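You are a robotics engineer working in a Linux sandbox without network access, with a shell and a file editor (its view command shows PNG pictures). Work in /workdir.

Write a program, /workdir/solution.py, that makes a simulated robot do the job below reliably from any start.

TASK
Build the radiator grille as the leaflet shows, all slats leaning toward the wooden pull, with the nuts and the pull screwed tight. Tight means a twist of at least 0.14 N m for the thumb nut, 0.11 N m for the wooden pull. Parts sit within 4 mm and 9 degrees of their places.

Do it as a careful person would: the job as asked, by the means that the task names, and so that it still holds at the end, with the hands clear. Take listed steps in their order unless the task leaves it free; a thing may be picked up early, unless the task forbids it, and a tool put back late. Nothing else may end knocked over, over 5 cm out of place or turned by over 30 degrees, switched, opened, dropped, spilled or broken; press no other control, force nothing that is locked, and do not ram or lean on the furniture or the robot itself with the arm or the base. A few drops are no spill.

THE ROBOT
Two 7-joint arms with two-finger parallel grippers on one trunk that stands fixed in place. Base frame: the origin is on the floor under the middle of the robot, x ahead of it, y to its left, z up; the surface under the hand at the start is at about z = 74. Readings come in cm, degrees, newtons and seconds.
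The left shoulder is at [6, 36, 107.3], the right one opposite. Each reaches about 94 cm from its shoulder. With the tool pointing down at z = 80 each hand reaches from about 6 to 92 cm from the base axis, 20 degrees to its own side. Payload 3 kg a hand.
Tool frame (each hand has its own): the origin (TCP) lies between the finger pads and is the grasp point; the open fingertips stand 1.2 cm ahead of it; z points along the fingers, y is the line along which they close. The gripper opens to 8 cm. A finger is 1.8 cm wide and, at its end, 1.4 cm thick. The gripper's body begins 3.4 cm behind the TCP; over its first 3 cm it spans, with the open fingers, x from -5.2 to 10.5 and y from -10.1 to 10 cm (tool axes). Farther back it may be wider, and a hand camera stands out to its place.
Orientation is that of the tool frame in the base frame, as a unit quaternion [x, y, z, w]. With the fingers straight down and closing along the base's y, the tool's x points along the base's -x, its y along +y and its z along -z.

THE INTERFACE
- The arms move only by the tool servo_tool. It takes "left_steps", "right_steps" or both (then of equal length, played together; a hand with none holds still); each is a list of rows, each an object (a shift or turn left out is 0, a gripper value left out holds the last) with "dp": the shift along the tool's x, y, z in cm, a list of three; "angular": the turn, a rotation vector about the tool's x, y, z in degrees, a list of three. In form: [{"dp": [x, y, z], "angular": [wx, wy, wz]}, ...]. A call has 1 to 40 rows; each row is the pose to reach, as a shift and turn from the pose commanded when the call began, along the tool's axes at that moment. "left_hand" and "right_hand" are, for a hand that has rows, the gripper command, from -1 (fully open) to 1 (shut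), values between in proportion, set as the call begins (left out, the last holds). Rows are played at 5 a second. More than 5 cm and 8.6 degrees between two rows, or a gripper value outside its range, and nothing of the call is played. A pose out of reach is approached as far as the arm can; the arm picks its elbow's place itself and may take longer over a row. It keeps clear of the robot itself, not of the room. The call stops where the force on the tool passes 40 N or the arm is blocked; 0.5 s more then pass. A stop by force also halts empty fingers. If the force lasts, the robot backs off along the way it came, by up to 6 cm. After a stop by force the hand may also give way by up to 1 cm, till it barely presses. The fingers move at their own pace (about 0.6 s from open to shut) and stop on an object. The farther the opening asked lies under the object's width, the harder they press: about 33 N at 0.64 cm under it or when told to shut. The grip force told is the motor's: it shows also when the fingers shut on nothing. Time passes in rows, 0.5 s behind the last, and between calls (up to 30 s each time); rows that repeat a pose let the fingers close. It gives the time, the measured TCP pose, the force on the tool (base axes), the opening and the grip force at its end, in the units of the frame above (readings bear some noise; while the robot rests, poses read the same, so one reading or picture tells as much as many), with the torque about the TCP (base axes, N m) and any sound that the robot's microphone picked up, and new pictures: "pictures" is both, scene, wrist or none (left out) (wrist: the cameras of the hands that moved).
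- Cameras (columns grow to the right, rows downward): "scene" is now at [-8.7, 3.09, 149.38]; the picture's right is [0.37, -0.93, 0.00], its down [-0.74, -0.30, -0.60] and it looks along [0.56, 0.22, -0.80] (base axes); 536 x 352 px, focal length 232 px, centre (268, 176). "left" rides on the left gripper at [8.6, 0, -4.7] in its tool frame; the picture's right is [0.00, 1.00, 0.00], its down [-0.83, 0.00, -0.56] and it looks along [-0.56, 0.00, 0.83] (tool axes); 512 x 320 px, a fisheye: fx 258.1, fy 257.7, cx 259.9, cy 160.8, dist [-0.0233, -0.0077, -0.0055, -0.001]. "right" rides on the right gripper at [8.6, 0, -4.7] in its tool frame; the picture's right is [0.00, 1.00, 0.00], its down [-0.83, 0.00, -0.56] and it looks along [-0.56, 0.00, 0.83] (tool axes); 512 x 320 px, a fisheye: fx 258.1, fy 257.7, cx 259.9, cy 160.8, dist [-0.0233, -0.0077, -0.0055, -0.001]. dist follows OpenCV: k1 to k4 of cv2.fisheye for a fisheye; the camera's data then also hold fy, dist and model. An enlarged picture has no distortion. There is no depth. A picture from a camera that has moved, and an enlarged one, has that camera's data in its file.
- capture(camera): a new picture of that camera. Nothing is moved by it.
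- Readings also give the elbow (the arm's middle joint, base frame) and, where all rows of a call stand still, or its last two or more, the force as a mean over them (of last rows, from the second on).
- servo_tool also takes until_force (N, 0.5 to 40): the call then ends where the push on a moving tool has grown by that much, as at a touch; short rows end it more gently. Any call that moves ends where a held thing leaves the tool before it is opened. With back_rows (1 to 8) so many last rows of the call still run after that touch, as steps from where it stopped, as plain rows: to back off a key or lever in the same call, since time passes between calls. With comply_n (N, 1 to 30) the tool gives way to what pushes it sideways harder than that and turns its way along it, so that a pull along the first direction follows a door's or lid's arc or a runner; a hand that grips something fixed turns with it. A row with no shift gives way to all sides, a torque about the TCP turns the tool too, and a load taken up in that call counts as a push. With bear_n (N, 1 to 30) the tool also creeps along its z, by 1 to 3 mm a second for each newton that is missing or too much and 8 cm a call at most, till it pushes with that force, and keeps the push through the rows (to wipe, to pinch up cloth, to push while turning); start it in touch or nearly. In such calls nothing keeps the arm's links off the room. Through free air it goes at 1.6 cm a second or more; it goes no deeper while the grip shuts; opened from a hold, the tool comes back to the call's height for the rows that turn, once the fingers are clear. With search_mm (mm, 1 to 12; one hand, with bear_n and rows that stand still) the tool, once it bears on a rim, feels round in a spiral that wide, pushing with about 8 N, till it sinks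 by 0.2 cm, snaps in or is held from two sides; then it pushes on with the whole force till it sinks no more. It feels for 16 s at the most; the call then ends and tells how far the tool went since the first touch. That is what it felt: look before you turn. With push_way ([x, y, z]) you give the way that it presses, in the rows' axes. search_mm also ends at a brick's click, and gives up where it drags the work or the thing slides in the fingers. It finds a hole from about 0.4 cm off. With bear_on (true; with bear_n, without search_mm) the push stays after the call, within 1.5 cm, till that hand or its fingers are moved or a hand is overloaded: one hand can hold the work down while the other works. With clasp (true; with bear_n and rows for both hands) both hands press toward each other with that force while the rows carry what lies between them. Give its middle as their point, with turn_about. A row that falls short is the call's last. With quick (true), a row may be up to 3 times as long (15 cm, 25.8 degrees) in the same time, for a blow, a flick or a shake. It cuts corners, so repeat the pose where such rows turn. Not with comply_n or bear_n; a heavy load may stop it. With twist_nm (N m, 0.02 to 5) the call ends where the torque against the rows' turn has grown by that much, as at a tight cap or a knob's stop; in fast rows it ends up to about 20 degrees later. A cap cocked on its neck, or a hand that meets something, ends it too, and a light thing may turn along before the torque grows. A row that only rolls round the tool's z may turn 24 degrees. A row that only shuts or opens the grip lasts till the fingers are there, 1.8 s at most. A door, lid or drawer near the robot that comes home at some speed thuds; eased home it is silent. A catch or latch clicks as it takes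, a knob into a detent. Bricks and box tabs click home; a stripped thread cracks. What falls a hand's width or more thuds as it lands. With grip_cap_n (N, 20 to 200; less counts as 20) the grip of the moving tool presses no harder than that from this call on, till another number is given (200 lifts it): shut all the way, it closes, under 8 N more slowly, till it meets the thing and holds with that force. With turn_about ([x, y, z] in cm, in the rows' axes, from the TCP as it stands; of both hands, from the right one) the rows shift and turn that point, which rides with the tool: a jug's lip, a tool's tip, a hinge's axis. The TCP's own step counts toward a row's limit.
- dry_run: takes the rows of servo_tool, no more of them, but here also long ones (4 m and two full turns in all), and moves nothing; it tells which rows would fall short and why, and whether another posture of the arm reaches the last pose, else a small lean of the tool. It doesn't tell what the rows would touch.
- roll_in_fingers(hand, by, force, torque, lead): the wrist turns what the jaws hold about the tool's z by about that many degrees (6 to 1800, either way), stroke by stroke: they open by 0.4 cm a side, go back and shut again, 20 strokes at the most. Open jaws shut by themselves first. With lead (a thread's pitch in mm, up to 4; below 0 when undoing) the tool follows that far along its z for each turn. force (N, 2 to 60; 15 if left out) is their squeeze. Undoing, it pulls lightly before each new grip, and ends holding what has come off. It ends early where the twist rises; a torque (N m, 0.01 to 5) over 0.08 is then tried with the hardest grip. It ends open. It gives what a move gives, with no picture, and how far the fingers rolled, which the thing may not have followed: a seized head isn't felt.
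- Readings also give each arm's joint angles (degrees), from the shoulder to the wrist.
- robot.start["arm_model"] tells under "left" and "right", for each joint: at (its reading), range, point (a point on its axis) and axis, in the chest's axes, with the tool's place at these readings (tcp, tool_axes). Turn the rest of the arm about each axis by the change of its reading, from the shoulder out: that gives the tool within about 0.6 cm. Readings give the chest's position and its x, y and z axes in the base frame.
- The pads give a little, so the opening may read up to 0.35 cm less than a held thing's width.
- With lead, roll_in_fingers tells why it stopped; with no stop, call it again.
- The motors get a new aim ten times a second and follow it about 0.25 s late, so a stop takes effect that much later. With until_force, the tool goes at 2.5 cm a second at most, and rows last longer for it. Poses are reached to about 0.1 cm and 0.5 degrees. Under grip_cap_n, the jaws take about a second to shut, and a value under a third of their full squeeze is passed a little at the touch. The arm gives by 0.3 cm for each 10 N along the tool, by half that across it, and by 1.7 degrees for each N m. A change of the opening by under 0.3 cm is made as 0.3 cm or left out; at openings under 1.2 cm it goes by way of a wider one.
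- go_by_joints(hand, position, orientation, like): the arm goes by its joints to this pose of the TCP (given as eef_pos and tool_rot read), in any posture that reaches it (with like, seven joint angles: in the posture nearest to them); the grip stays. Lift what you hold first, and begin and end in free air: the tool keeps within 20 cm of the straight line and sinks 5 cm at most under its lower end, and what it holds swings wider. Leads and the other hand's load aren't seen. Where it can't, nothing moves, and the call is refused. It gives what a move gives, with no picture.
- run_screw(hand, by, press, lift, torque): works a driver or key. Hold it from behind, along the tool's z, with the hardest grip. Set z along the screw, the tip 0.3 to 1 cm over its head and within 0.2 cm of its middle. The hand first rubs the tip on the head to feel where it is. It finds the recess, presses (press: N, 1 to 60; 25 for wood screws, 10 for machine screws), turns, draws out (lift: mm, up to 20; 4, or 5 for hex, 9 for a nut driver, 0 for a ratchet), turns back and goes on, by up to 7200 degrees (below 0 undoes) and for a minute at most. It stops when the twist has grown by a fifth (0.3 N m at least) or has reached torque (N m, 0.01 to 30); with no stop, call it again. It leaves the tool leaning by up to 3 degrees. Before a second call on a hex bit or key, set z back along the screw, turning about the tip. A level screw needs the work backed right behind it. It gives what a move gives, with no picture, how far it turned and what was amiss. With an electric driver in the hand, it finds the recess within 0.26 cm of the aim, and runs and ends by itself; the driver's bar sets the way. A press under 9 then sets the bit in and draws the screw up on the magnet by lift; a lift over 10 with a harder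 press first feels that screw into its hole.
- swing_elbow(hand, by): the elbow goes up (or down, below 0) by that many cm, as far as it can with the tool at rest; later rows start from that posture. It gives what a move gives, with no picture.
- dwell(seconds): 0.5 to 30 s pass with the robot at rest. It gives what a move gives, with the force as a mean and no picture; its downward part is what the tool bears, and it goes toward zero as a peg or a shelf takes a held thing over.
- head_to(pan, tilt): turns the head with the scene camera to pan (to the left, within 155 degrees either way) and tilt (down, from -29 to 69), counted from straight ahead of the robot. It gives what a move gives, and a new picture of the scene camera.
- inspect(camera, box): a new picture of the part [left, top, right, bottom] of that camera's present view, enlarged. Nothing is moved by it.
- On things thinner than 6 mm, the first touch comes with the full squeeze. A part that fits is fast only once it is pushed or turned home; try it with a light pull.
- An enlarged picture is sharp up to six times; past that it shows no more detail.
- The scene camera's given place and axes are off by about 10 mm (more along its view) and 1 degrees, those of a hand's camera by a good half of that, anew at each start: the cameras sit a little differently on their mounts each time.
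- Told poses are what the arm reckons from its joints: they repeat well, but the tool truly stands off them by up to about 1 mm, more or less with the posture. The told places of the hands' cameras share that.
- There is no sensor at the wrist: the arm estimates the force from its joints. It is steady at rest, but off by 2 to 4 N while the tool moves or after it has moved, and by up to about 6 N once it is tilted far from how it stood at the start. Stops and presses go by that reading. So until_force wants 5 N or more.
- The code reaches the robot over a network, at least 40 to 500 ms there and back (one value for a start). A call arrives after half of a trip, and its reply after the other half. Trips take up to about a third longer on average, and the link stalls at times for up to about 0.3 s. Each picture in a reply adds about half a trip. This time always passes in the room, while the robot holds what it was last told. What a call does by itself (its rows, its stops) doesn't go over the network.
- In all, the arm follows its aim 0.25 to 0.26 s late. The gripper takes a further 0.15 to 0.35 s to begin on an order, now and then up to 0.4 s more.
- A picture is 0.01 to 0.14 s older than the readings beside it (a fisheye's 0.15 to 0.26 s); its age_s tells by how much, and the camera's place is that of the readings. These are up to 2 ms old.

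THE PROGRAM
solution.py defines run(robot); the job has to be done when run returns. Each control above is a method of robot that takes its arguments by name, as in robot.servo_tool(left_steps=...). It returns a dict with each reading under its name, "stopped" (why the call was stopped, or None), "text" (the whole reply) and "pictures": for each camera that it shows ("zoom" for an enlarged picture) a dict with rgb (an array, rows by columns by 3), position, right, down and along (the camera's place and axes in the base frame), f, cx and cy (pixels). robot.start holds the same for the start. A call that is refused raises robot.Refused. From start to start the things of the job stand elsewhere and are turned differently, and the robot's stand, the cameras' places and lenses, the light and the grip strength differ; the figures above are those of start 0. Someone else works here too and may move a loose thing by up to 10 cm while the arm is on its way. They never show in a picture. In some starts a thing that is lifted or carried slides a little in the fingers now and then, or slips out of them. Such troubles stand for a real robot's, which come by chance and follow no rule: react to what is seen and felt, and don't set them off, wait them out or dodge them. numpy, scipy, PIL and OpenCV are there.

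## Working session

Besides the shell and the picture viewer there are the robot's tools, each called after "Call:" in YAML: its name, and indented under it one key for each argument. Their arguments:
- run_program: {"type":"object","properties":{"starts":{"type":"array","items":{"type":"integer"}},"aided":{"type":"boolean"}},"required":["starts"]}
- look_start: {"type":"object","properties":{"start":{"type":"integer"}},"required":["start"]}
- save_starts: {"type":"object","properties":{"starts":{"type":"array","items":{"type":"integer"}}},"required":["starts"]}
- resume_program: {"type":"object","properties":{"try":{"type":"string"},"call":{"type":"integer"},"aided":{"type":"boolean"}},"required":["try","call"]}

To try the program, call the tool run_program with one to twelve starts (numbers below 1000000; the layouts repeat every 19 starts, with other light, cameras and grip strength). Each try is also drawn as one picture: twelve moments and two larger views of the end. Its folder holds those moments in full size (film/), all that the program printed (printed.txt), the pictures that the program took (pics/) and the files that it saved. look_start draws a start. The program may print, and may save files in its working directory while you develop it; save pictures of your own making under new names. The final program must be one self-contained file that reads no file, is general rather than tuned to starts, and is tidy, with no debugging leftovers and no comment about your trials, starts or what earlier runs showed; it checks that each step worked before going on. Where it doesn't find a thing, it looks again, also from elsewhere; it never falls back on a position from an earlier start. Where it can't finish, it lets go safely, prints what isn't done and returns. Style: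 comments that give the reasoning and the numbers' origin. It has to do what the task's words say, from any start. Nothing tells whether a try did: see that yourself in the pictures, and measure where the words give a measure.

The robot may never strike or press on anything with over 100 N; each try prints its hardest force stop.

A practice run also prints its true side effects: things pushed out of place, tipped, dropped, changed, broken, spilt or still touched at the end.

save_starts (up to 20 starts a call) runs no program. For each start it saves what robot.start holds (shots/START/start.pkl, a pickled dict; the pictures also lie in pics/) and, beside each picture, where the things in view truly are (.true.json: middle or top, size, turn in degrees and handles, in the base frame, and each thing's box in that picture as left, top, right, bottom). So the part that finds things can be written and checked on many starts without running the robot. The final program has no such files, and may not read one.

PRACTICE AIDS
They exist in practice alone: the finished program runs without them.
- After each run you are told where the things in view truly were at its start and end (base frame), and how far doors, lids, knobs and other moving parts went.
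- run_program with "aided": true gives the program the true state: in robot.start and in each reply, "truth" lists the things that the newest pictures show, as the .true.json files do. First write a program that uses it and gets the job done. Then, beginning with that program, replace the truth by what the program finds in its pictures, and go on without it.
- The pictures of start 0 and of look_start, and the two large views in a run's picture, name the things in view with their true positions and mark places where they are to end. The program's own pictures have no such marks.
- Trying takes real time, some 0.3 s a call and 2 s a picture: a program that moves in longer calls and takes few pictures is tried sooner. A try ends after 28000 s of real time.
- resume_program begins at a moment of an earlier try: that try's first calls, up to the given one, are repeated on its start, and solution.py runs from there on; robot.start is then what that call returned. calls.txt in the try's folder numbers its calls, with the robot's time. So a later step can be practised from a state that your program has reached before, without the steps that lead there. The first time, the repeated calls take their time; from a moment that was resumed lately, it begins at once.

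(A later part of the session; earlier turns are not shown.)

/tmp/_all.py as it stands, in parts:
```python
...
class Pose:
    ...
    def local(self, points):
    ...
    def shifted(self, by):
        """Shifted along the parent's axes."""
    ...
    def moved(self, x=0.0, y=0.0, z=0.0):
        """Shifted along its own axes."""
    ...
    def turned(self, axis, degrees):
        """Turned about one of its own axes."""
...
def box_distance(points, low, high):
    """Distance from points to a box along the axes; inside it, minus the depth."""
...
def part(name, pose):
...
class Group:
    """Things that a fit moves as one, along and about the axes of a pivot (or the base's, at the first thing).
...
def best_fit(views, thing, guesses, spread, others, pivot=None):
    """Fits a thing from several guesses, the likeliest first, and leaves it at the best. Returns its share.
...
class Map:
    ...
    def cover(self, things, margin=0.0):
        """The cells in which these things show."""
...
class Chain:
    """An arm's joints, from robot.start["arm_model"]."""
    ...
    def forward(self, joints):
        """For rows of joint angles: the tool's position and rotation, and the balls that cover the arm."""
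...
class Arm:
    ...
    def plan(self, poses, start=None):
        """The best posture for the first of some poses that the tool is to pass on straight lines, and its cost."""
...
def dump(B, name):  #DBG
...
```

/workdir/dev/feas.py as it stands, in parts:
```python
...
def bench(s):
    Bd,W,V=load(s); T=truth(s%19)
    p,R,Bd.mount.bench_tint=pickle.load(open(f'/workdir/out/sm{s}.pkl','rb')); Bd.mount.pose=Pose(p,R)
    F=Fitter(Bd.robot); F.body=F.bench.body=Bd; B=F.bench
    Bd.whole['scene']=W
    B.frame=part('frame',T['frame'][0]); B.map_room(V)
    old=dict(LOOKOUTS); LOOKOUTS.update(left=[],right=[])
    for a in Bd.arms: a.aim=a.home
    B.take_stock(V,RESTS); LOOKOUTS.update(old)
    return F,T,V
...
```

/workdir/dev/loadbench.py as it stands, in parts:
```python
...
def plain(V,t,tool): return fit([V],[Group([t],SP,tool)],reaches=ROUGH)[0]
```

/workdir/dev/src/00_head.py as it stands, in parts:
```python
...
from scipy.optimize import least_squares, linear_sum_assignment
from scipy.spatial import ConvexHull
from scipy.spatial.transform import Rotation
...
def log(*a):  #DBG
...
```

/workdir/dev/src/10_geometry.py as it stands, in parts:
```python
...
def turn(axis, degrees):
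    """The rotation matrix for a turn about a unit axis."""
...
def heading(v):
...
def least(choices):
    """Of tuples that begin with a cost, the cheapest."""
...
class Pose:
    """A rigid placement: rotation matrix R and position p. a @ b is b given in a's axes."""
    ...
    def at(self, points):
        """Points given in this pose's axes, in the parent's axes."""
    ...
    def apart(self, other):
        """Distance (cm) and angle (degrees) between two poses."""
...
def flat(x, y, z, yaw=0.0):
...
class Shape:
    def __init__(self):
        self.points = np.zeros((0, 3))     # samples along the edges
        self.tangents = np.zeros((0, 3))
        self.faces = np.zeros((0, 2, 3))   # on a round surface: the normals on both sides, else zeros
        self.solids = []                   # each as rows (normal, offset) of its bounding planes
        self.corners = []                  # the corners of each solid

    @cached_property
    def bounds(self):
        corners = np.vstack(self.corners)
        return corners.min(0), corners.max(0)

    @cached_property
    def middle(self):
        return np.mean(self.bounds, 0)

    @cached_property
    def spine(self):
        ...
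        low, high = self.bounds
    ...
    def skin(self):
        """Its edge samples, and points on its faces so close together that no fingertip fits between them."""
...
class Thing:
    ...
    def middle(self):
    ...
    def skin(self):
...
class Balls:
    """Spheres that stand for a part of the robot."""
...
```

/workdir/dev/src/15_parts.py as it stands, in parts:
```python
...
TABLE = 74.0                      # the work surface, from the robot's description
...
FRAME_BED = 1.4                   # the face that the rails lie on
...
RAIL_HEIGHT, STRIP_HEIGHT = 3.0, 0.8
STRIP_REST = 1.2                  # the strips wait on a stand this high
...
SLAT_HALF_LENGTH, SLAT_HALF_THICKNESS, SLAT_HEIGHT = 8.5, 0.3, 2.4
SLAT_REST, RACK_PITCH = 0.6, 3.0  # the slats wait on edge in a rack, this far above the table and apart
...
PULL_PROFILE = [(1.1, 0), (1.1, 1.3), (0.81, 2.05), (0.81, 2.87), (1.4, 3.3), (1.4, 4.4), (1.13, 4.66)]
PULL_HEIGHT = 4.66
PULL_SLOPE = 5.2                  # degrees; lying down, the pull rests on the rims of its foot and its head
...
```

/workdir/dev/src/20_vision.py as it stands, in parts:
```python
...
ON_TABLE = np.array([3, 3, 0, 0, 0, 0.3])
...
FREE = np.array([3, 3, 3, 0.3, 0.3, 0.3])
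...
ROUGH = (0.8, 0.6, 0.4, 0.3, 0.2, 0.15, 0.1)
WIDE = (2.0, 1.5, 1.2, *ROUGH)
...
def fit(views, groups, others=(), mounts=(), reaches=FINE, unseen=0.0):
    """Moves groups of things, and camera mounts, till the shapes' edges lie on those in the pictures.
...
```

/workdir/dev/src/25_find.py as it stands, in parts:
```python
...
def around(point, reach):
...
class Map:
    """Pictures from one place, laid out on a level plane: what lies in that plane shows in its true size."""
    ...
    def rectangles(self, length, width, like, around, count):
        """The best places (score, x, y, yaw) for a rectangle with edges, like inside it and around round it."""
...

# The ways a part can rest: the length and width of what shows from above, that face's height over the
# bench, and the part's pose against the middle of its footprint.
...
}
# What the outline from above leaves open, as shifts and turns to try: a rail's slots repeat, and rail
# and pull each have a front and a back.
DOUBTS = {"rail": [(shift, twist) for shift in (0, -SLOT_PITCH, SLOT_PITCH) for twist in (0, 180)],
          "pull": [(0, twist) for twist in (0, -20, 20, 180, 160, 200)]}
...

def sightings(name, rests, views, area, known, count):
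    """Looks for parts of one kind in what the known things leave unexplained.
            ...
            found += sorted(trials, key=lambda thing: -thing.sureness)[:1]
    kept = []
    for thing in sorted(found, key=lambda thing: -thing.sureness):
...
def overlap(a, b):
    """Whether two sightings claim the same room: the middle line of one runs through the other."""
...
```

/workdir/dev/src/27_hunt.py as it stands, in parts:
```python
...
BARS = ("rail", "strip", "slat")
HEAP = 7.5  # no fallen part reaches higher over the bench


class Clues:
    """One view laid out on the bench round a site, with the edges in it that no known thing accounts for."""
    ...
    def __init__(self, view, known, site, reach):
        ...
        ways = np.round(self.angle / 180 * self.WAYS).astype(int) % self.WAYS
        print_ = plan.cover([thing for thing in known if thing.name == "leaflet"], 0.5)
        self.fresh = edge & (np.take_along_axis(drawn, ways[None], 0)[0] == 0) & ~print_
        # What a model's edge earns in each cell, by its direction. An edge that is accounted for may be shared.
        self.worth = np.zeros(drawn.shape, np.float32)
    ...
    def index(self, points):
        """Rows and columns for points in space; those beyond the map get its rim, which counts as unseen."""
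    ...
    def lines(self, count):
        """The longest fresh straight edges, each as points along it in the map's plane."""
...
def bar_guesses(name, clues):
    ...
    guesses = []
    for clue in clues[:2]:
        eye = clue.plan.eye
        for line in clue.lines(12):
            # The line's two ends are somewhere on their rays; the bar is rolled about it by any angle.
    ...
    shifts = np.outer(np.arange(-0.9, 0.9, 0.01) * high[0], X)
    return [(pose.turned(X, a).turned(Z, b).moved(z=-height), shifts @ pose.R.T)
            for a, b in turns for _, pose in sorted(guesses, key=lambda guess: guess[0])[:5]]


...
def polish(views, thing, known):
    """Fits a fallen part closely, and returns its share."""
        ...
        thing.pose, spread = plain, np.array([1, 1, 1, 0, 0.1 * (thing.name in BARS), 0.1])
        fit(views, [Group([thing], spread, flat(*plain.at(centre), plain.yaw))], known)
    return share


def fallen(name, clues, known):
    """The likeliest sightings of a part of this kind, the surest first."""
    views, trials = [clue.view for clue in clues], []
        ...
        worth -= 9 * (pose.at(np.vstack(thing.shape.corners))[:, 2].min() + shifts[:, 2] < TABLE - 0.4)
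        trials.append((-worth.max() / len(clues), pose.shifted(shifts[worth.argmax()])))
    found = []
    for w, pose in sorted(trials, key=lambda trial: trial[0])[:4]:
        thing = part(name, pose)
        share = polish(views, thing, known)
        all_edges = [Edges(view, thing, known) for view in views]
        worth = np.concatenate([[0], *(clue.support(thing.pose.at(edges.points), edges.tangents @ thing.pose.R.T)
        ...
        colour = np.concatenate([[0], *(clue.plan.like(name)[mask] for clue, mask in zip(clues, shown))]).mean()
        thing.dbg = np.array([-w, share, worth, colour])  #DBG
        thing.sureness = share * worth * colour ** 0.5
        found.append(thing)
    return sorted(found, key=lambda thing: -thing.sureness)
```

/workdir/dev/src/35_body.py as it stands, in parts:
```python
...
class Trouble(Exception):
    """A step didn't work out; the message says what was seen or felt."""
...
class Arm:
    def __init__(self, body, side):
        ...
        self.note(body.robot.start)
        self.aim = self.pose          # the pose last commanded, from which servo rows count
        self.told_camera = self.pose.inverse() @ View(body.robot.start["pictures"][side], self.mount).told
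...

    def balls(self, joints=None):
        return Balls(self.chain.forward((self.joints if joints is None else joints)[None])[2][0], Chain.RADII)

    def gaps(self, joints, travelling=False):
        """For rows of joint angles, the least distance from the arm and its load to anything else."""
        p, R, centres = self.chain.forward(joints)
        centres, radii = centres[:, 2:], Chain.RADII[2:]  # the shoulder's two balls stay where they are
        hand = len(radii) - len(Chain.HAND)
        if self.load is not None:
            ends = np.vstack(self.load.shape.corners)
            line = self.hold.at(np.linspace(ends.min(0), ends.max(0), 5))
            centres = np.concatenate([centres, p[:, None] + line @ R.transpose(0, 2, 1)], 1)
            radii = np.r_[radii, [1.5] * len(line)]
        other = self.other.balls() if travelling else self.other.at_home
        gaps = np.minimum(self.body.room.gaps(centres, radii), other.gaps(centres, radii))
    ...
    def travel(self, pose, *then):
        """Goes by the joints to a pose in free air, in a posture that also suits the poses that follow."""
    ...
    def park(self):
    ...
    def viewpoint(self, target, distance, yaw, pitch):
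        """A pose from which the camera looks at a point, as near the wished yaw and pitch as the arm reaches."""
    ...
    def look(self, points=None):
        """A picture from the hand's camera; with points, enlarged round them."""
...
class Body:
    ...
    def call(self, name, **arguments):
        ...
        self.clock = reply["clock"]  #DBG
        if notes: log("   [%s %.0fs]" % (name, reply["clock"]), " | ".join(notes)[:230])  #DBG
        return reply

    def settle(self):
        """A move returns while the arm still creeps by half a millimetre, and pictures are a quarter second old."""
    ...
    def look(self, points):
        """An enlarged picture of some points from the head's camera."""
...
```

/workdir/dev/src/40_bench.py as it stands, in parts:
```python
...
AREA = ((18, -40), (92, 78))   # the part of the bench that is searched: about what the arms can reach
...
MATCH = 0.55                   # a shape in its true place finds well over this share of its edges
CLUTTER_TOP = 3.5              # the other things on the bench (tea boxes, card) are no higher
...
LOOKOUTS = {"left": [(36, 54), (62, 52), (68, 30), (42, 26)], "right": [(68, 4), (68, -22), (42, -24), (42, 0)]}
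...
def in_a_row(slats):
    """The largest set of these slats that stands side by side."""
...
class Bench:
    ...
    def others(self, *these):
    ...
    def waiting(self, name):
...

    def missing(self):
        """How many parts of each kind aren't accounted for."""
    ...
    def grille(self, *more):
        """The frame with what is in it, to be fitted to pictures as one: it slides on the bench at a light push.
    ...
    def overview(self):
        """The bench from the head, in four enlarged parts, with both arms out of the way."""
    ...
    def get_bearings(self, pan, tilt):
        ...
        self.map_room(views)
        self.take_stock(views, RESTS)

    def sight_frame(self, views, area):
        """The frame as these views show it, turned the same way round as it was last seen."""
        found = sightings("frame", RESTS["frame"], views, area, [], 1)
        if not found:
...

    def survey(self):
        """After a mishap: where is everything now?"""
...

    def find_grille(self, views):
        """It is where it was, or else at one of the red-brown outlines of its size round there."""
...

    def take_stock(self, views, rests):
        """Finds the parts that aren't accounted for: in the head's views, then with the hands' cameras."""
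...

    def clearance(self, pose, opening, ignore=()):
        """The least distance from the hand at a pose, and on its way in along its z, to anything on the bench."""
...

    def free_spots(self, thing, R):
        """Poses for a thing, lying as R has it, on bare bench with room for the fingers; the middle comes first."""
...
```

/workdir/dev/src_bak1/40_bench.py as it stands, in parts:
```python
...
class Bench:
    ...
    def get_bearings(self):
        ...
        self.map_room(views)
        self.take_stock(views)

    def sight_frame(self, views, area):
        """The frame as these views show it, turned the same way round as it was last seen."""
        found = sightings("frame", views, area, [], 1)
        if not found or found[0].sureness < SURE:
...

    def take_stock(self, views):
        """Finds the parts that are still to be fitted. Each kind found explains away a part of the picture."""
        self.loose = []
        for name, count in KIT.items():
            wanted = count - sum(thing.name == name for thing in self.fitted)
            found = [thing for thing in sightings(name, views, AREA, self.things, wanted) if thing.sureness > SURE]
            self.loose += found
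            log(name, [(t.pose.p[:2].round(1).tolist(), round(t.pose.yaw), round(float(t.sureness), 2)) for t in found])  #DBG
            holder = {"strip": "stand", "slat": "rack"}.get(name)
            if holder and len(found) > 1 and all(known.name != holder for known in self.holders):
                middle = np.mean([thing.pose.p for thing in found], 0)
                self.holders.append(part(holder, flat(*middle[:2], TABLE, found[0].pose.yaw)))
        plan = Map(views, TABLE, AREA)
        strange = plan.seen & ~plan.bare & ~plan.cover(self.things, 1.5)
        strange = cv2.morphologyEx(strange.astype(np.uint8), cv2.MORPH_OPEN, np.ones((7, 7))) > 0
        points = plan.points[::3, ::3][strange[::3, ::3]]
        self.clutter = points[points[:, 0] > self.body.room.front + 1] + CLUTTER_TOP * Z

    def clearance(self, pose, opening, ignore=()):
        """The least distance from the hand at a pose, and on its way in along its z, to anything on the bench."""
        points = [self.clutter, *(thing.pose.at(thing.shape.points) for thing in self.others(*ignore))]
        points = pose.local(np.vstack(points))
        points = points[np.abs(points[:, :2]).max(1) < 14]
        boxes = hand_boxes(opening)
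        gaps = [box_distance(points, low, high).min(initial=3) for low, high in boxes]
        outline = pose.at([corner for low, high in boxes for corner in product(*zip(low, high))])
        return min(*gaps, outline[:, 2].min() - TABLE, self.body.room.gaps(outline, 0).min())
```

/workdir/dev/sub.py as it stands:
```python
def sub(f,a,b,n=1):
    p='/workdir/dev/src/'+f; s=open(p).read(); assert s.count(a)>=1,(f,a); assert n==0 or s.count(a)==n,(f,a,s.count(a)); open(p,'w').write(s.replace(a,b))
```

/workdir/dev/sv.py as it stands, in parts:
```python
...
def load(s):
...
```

```bash
cd /workdir/dev; python3 - <<'E'
from sub import sub
sub('27_hunt.py','''        print_ = plan.cover([thing for thing in known if thing.name == "leaflet"], 0.5)
        self.fresh = edge & (np.take_along_axis(drawn, ways[None], 0)[0] == 0) & ~print_
''','''        printed = plan.cover([thing for thing in known if thing.name == "leaflet"], 0.5)
        self.fresh = edge & (np.take_along_axis(drawn, ways[None], 0)[0] == 0) & ~printed
''')
sub('27_hunt.py','''    for clue in clues[:2]:
        eye = clue.plan.eye
        for line in clue.lines(12):''','''    for clue in clues[:3]:
        eye = clue.plan.eye
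        for line in clue.lines(12):''')
sub('27_hunt.py','''    return [(pose.turned(X, a).turned(Z, b).moved(z=-height), shifts @ pose.R.T)
            for a, b in turns for _, pose in sorted(guesses, key=lambda guess: guess[0])[:5]]
''','''    return [(pose.turned(X, a).turned(Z, b).moved(z=-height), shifts @ pose.R.T)
            for _, pose in sorted(guesses, key=lambda guess: guess[0])[:16] for a, b in turns]
''')
sub('27_hunt.py','''        trials.append((-worth.max() / len(clues), pose.shifted(shifts[worth.argmax()])))
    found = []
    for w, pose in sorted(trials, key=lambda trial: trial[0])[:4]:
        thing = part(name, pose)
        share = polish(views, thing, known)
''','''        trials.append((-worth.max(), part(name, pose.shifted(shifts[worth.argmax()]))))
    found, tried = [], [thing for thing in known if thing.name == name]
    for w, thing in sorted(trials, key=lambda trial: trial[0]):
        # Two trials in one place allow for a wrong guess at the way round.
        if len(found) == 6 or sum(coincide(thing, other) for other in tried) > 1 + (name not in ("slat", "strip")):
            continue
        tried.append(part(name, thing.pose))
        share = polish(views, thing, known)
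''')
sub('27_hunt.py','''        thing.dbg = np.array([-w, share, worth, colour])  #DBG
        thing.sureness = share * worth * colour ** 0.5
''','''        thing.dbg = np.array([-w / len(clues), share, worth, colour])  #DBG
        thing.sureness = share * worth * colour ** 0.5 * (not any(coincide(thing, other) for other in known))
''')
sub('27_hunt.py','''def fallen(name, clues, known):''','''def coincide(a, b):
    """Whether two things are of one kind and mostly in one place."""
    return a.name == b.name and np.median(box_distance(b.pose.local(a.spine), *b.shape.bounds)) < 0


def fallen(name, clues, known):''')
E
cp /workdir/out/h1_0.pkl /workdir/out/h1old_0.pkl; cp /workdir/out/h1_1.pkl /workdir/out/h1old_1.pkl
(python3 h1.py 0 > /workdir/out/h1_0.txt 2>&1 &  python3 h1.py 1 > /workdir/out/h1_1.txt 2>&1 &) ; sleep 1; echo started
```

```text
started
```

```bash
cd /workdir/dev; python3 - <<'E'
from sub import sub
sub('10_geometry.py','''    @cached_property
    def spine(self):
        """Points along the middle line of its longest way."""
        low, high = self.bounds
        longest = np.diag(high - low)[(high - low).argmax()]
        return self.middle + np.outer(np.linspace(-0.45, 0.45, 19), longest)
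''','''    def along(self, shares):
        """Points on the middle line of its longest way, at these shares of its length from the middle."""
        low, high = self.bounds
        return self.middle + np.outer(shares, np.diag(high - low)[(high - low).argmax()])

    @cached_property
    def spine(self):
        return self.along(np.linspace(-0.45, 0.45, 19))
''')

# ---- body
sub('35_body.py','''    def balls(self, joints=None):
        return Balls(self.chain.forward((self.joints if joints is None else joints)[None])[2][0], Chain.RADII)

    def gaps(self, joints, travelling=False):
        """For rows of joint angles, the least distance from the arm and its load to anything else."""
        p, R, centres = self.chain.forward(joints)
        centres, radii = centres[:, 2:], Chain.RADII[2:]  # the shoulder's two balls stay where they are
        hand = len(radii) - len(Chain.HAND)
        if self.load is not None:
            ends = np.vstack(self.load.shape.corners)
            line = self.hold.at(np.linspace(ends.min(0), ends.max(0), 5))
            centres = np.concatenate([centres, p[:, None] + line @ R.transpose(0, 2, 1)], 1)
            radii = np.r_[radii, [1.5] * len(line)]
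        other''','''    def cover(self, joints):
        """For rows of joint angles, the centres and radii of balls that cover the arm and its load."""
        p, R, centres = self.chain.forward(joints)
        if self.load is None:
            return centres, Chain.RADII
        line = self.hold.at(self.load.shape.along(np.linspace(-0.5, 0.5, 9)))
        return np.concatenate([centres, p[:, None] + line @ R.transpose(0, 2, 1)], 1), np.r_[Chain.RADII, [2] * 9]

    def balls(self, joints=None):
        (centres,), radii = self.cover((self.joints if joints is None else joints)[None])
        return Balls(centres, radii)

    def gaps(self, joints, travelling=False):
        """For rows of joint angles, the least distance from the arm and its load to anything else."""
        centres, radii = self.cover(joints)
        centres, radii = centres[:, 2:], radii[2:]  # the shoulder's two balls stay where they are
        hand = Chain.ARM.stop - 2
        other''')
sub('35_body.py','''        self.aim = self.pose          # the pose''','''        self.aim = self.pose          # the pose''')
sub('35_body.py','''        if notes: log("   [%s %.0fs]" % (name, reply["clock"]), " | ".join(notes)[:230])  #DBG
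''','''        if notes: log("   [%s %.0fs]" % (name, reply["clock"]), " | ".join(notes)[:230])  #DBG
        if "left the tool" in (reply["stopped"] or ""):
            raise Trouble("a part has slipped out of the fingers")
''')

# ---- hunt
sub('27_hunt.py','''def fallen(name, clues, known):
    """The likeliest sightings of a part of this kind, the surest first."""
    views, trials = [clue.view for clue in clues], []
''','''def fallen(lost, clues, known):
    """The surest sighting of a part that may or may not still be where it was."""
    name, views = lost.name, [clue.view for clue in clues]
    trials = [(-np.inf, part(name, lost.pose))]
''')
sub('27_hunt.py','''    return sorted(found, key=lambda thing: -thing.sureness)
''','''    fallen.found = found  #DBG
    return max(found, key=lambda thing: thing.sureness)
''')
sub('27_hunt.py','''HEAP = 7.5  # no fallen part reaches higher over the bench
''','''HEAP = 7.5   # no fallen part reaches higher over the bench
FOUND = 0.3  # true sightings of a fallen part score above this, false ones below
''')
sub('27_hunt.py','''        if len(found) == 6 or''','''        if len(found) == 7 or''')
sub('27_hunt.py','''        fit(views, [Group([thing], spread, flat(*plain.at(centre), plain.yaw))], known)
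    return share
''','''        fit(views, [Group([thing], spread, flat(*plain.at(centre), plain.yaw))], known)
    over_bench = thing.skin[:, 2].min() - TABLE
    if abs(over_bench) < 0.3:  # the bench's height is known better than the pictures tell it
        thing.pose = thing.pose.shifted(-over_bench * Z)
    return share
''')

# ---- bench
sub('40_bench.py','''    def missing(self):''','''    def uppermost(self, name):
        """The waiting parts of a kind; if some lie on the frame or on other parts, those alone."""
        def in_the_way(thing):
            lowered = part(name, thing.pose.shifted(-1.2 * Z))
            return overlap(thing, self.frame) or any(
                other.middle[2] < thing.middle[2] - 0.5 and overlap(lowered, other) for other in self.loose)

        return list(filter(in_the_way, self.waiting(name))) or self.waiting(name)

    def missing(self):''')
sub('40_bench.py','''        self.take_stock(views, RESTS)

    def sight_frame''','''        self.take_stock(views)

    def sight_frame''')
s=open('src/40_bench.py').read()
a=s.index('    def survey(self):'); b=s.index('    def find_grille')
s=s[:a]+s[b:]
a=s.index('    def take_stock'); b=s.index('    def clearance')
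s=s[:a]+'''    def take_stock(self, views):
        """Finds the parts as they are laid out: in the head's views, then with the hands' cameras."""
        self.find_missing(views, AREA)
        for arm in self.body.arms:
            for x, y in LOOKOUTS[arm.side]:
                if self.missing():
                    target = np.array([x, y, TABLE])
                    arm.travel(arm.viewpoint(target, 28, heading(target - arm.chain.points[0]), 20))
                    self.find_missing([arm.look()], around(target, 26))
            arm.park()
        for name, holder in ("strip", "stand"), ("slat", "rack"):
            poses = [thing.pose for thing in self.waiting(name)]
            if len(poses) > 1 and all(known.name != holder for known in self.holders):
                x, y, _ = np.mean([pose.p for pose in poses], 0)
                self.holders.append(part(holder, flat(x, y, TABLE, poses[0].yaw)))
        self.map_clutter(views)

    def find_missing(self, views, area):
        """Each kind found explains away a part of the picture, so the large parts come first."""
        for name, count in self.missing().items():
            found = sightings(name, views, area, self.things, count + 2 * (name == "slat"))
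            if name == "slat":  # other pale edges can pass for a slat, but they don't stand in the rack's row
                row = in_a_row(self.waiting(name) + found)
                found = [slat for slat in found if slat in row]
            self.loose += found[:count]
            log(name, [(t.pose.p[:2].round(1).tolist(), round(t.pose.yaw), round(float(t.sureness), 2)) for t in found])  #DBG

    def map_clutter(self, views):
        plan = Map(views, TABLE, AREA)
        strange = plan.seen & ~plan.bare & ~plan.cover(self.things, 1.5)
        strange = cv2.morphologyEx(strange.astype(np.uint8), cv2.MORPH_OPEN, np.ones((7, 7))) > 0
        points = plan.points[::3, ::3][strange[::3, ::3]]
        self.clutter = points[points[:, 0] > self.body.room.front + 1] + CLUTTER_TOP * Z

    def survey(self, thing):
        """After a mishap with a part: where is everything now? Returns the close views of where that part was."""
        views = self.overview()
        self.find_grille(views)
        # What was known stays, unless the pictures show it gone.
        gone = [other for other in self.loose if not overlap(other, self.frame) and fit(
            views, [Group([part(other.name, other.pose)], ON_TABLE / 10)], self.others(other), unseen=1)[0] < MATCH]
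        log("survey: gone", [(t.name, t.middle.round()) for t in gone])  #DBG
        self.forget(*gone)
        close_views = self.seek(thing)
        self.find_missing(views, AREA)
        # The head's pictures don't tell a part that is lying askew, nor one on the frame.
        for other in [*gone, part(thing.name, self.frame.pose)]:
            if other.name in self.missing() and other not in self.loose:
                self.seek(other)
        self.map_clutter(views)
        return close_views

    def forget(self, *things):
        self.loose = [thing for thing in self.loose if thing not in things]

    def look_round(self, site, reach):
        """Close views of a site: from straight above, from both sides and from the robot's side."""
        arm, views = min(self.body.arms, key=lambda arm: np.linalg.norm(arm.home.p - site)), []
        arm.other.park()
        for swing, pitch in (0, 32), (-55, 5), (55, 5), (0, -10):
            with suppress(Trouble):  # some of them may be out of reach
                arm.travel(arm.viewpoint(site, 1.5 * reach, heading(site - arm.chain.points[0]) + swing, pitch))
                across = (arm.pose @ arm.told_camera).R.T[:2]
                views.append(arm.look(site + reach * np.vstack([across, -across])))
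        return views

    def seek(self, thing):
        """Finds anew how a part lies near where it was last, and how its neighbours do. Returns the views."""
        site, reach = np.r_[thing.middle[:2], TABLE + 2], 23 if thing.name in ("rail", "strip") else 17
        views, lost = self.look_round(site, reach), [thing]
        if len(views) < 2:
            return views
        self.forget(thing)
        for other in self.frame, *self.holders, *self.loose:
            if np.linalg.norm(other.skin - site, axis=1).min() > reach - 5:
                continue
            if other is self.frame:
                fit(views, [self.grille()], self.things, reaches=ROUGH)
            elif not self.refit(views, other, ON_TABLE / 3, 0.5):
                lost += [other] if other in self.loose else []
        self.forget(*lost)
        self.seeks = getattr(self, "seeks", 0) + 1; dump(self, "k%d.pkl" % self.seeks); pickle.dump(dict(name=thing.name, site=site, reach=reach, was=(thing.pose.p, thing.pose.R), side=[a.side for a in self.body.arms if a.mount is views[0].mount][0], views=[(v.rgb.astype(np.uint8), v.told.p, v.told.R, v.focal, v.centre) for v in views]), open("v%d.pkl" % self.seeks, "wb"))  #DBG
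        for thing in lost:
            if thing.name in self.missing():
                found = fallen(thing, [Clues(view, self.things, site, reach + 5) for view in views], self.things)
                log("seek", self.seeks, thing.name, "from", thing.middle, "found", found.middle, "up", found.pose.R[2], found.dbg, "sure", found.sureness)  #DBG
                if found.sureness > FOUND:
                    thing.pose = found.pose
                    self.loose.append(thing)
        return views

    def refit(self, views, thing, spread, doubt):
        """Fits a thing that should be within doubt cm of where it was seen. Returns whether it is there."""
        before = thing.pose
        guesses = [before.shifted((x, y, 0)) for x, y in product((0, -doubt, doubt), repeat=2)]
        share = best_fit(views, thing, guesses, spread, self.others(thing))
        log("  sight", thing.name, share, thing.pose.p, thing.pose.yaw, "moved", np.array(before.apart(thing.pose)))  #DBG
        if share < MATCH:
            thing.pose = before
        return share >= MATCH

    def search(self, name):
        """Goes over the whole bench for a part that has got away."""
        for x, y in sorted(product((34, 55, 76), range(-30, 55, 21)), key=lambda at: np.hypot(at[0] - 45, at[1] - 15)):
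            self.seek(part(name, flat(x, y, TABLE)))
            if self.waiting(name):
                return
        raise Trouble(f"no {name} is to be seen")

'''+s[b:]
a=s.index('    def free_spots')
s=s[:a]+'''    def room_round(self, thing, floor):
        """A function that tells how near points are to other things, as far as those reach higher than a floor."""
        points = np.vstack([self.clutter, self.clutter - 2.5 * Z, *(other.skin for other in self.others(thing))])
        tree, room = KDTree(points[points[:, 2] > floor]), self.body.room
        return lambda at: min(tree.query(at)[0].min(), room.gaps(at, 0).min(), at[:, 0].min() - room.front)

    def free_spots(self, thing, rest):
        """Poses for a thing on bare bench, with room for the fingers; those within both arms' reach come first."""
        room_at = self.room_round(thing, 0)
        places = sorted(product(range(26, 72, 2), range(-30, 48, 2)), key=lambda at: np.linalg.norm(at - MIDDLE[:2]))
        for place, yaw in product(places, range(0, 360, 15)):
            pose = flat(*place, TABLE, yaw) @ rest
            spine = pose.at(thing.shape.spine)
            if room_at(spine) > 3.3 and box_distance(self.frame.pose.local(spine), *self.frame.shape.bounds).min() > 0:
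                yield pose

    def way_out(self, thing):
        """The shift along the bench that takes a part farthest into the open, and toward the middle."""
        room_at = self.room_round(thing, thing.skin[:, 2].min() + 0.3)  # what is lower than that bears it
        choices, now = [], min(room_at(thing.spine), 2.0)
        for yaw, length in product(range(0, 360, 20), (2.0, 3.5, 5.0)):
            way = length * turn(Z, yaw)[:, 0]
            rooms = [room_at(thing.spine + share * way) for share in (0.25, 0.5, 0.75, 1)]
            rubs = max(0, now - min(rooms))
            choices.append((10 * rubs - min(rooms[-1], 4) + 0.2 * np.linalg.norm(thing.middle + way - MIDDLE), way))
        return least(choices)[1]
'''
s=s.replace('''KIT = {''','''MIDDLE = np.array([48, 0, TABLE])  # both hands reach here with ease
KIT = {''')
s=s.replace('''sightings("frame", RESTS["frame"], views, area, [], 1)''','''sightings("frame", views, area, [], 1)''')
open('src/40_bench.py','w').write(s)
sub('00_head.py','import ConvexHull','import ConvexHull, KDTree')

s=open('src/25_find.py').read()
a=s.index('# The ways a part can rest'); b=s.index('# What the outline from above')
s=s[:a]+'''# How the parts are laid out: the length and width of what shows from above, that face's height over the
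# bench, and the part's pose against the middle of its footprint.
LYING_PULL = Pose((-PULL_HEIGHT / 2, 0, PULL_PROFILE[0][0]), turn(Y, 90 - PULL_SLOPE))
RESTS = {
    "frame": (29.4, 11.0, FRAME_BED, Pose()),  # its window
    "rail": (35, 2.2, RAIL_HEIGHT, Pose()),
    "strip": (35, 2.2, STRIP_REST + STRIP_HEIGHT, Pose((0, 0, STRIP_REST))),
    "slat": (17, 0.5, SLAT_REST + SLAT_HEIGHT, Pose((0, 0, SLAT_REST))),
    "nut": (2.0, 2.0, 0.8, Pose()),
    "pull": (4.7, 2.4, 1.25, LYING_PULL),
}
'''+s[b:]
a=s.index('    found = []\n    for length, width, height, resting in rests:'); b=s.index('    kept = []')
s=s[:a]+'''    length, width, height, resting = RESTS[name]
    plan, found = Map(views, TABLE + height, area), []
    hidden = plan.cover(known, 0.25) | ~plan.seen
    like, free = np.where(hidden, 0.3, plan.like(name)), plan.bare | hidden
    inside, outside, spread, reaches = like, free, ON_TABLE, ROUGH
    if name == "frame":  # it is sought before the camera's true place is known, so it may seem to be off the table
        inside, outside, spread, reaches = plan.bare * cv2.dilate(like, np.ones((61, 61))), like, FREE, WIDE
    for _, x, y, yaw in plan.rectangles(length, width, inside, outside, count + 2 + count // 3):
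        trials = []
        for shift, twist in DOUBTS.get(name, [(0, 0)]):
            thing = part(name, flat(x, y, TABLE, yaw + twist).moved(shift) @ resting)
            share, = fit(views, [Group([thing], spread)], known, reaches=reaches)
            outline = plan.cover([thing], -0.25)
            shown = outline & ~hidden
            ring = plan.cover([thing], 1.0) & ~plan.cover([thing], 0.5)
            if shown.sum() >= 8:
                thing.sureness = share * like[shown].mean() * (free[ring].mean() if length < 10 else 1)
                thing.sureness *= min(1, 2.5 * shown.sum() / outline.sum())  # a mere sliver proves little
                trials.append(thing)
        found += sorted(trials, key=lambda thing: -thing.sureness)[:1]
'''+s[b:]
s=s.replace('def sightings(name, rests, views, area, known, count):','def sightings(name, views, area, known, count):')
open('src/25_find.py','w').write(s)
E
sed -i 's/B.take_stock(V,RESTS)/B.take_stock(V)/' feas.py; cat /workdir/out/h1_0.txt /workdir/out/h1_1.txt | awk '{print}' | wc -l
```

```text
61
```

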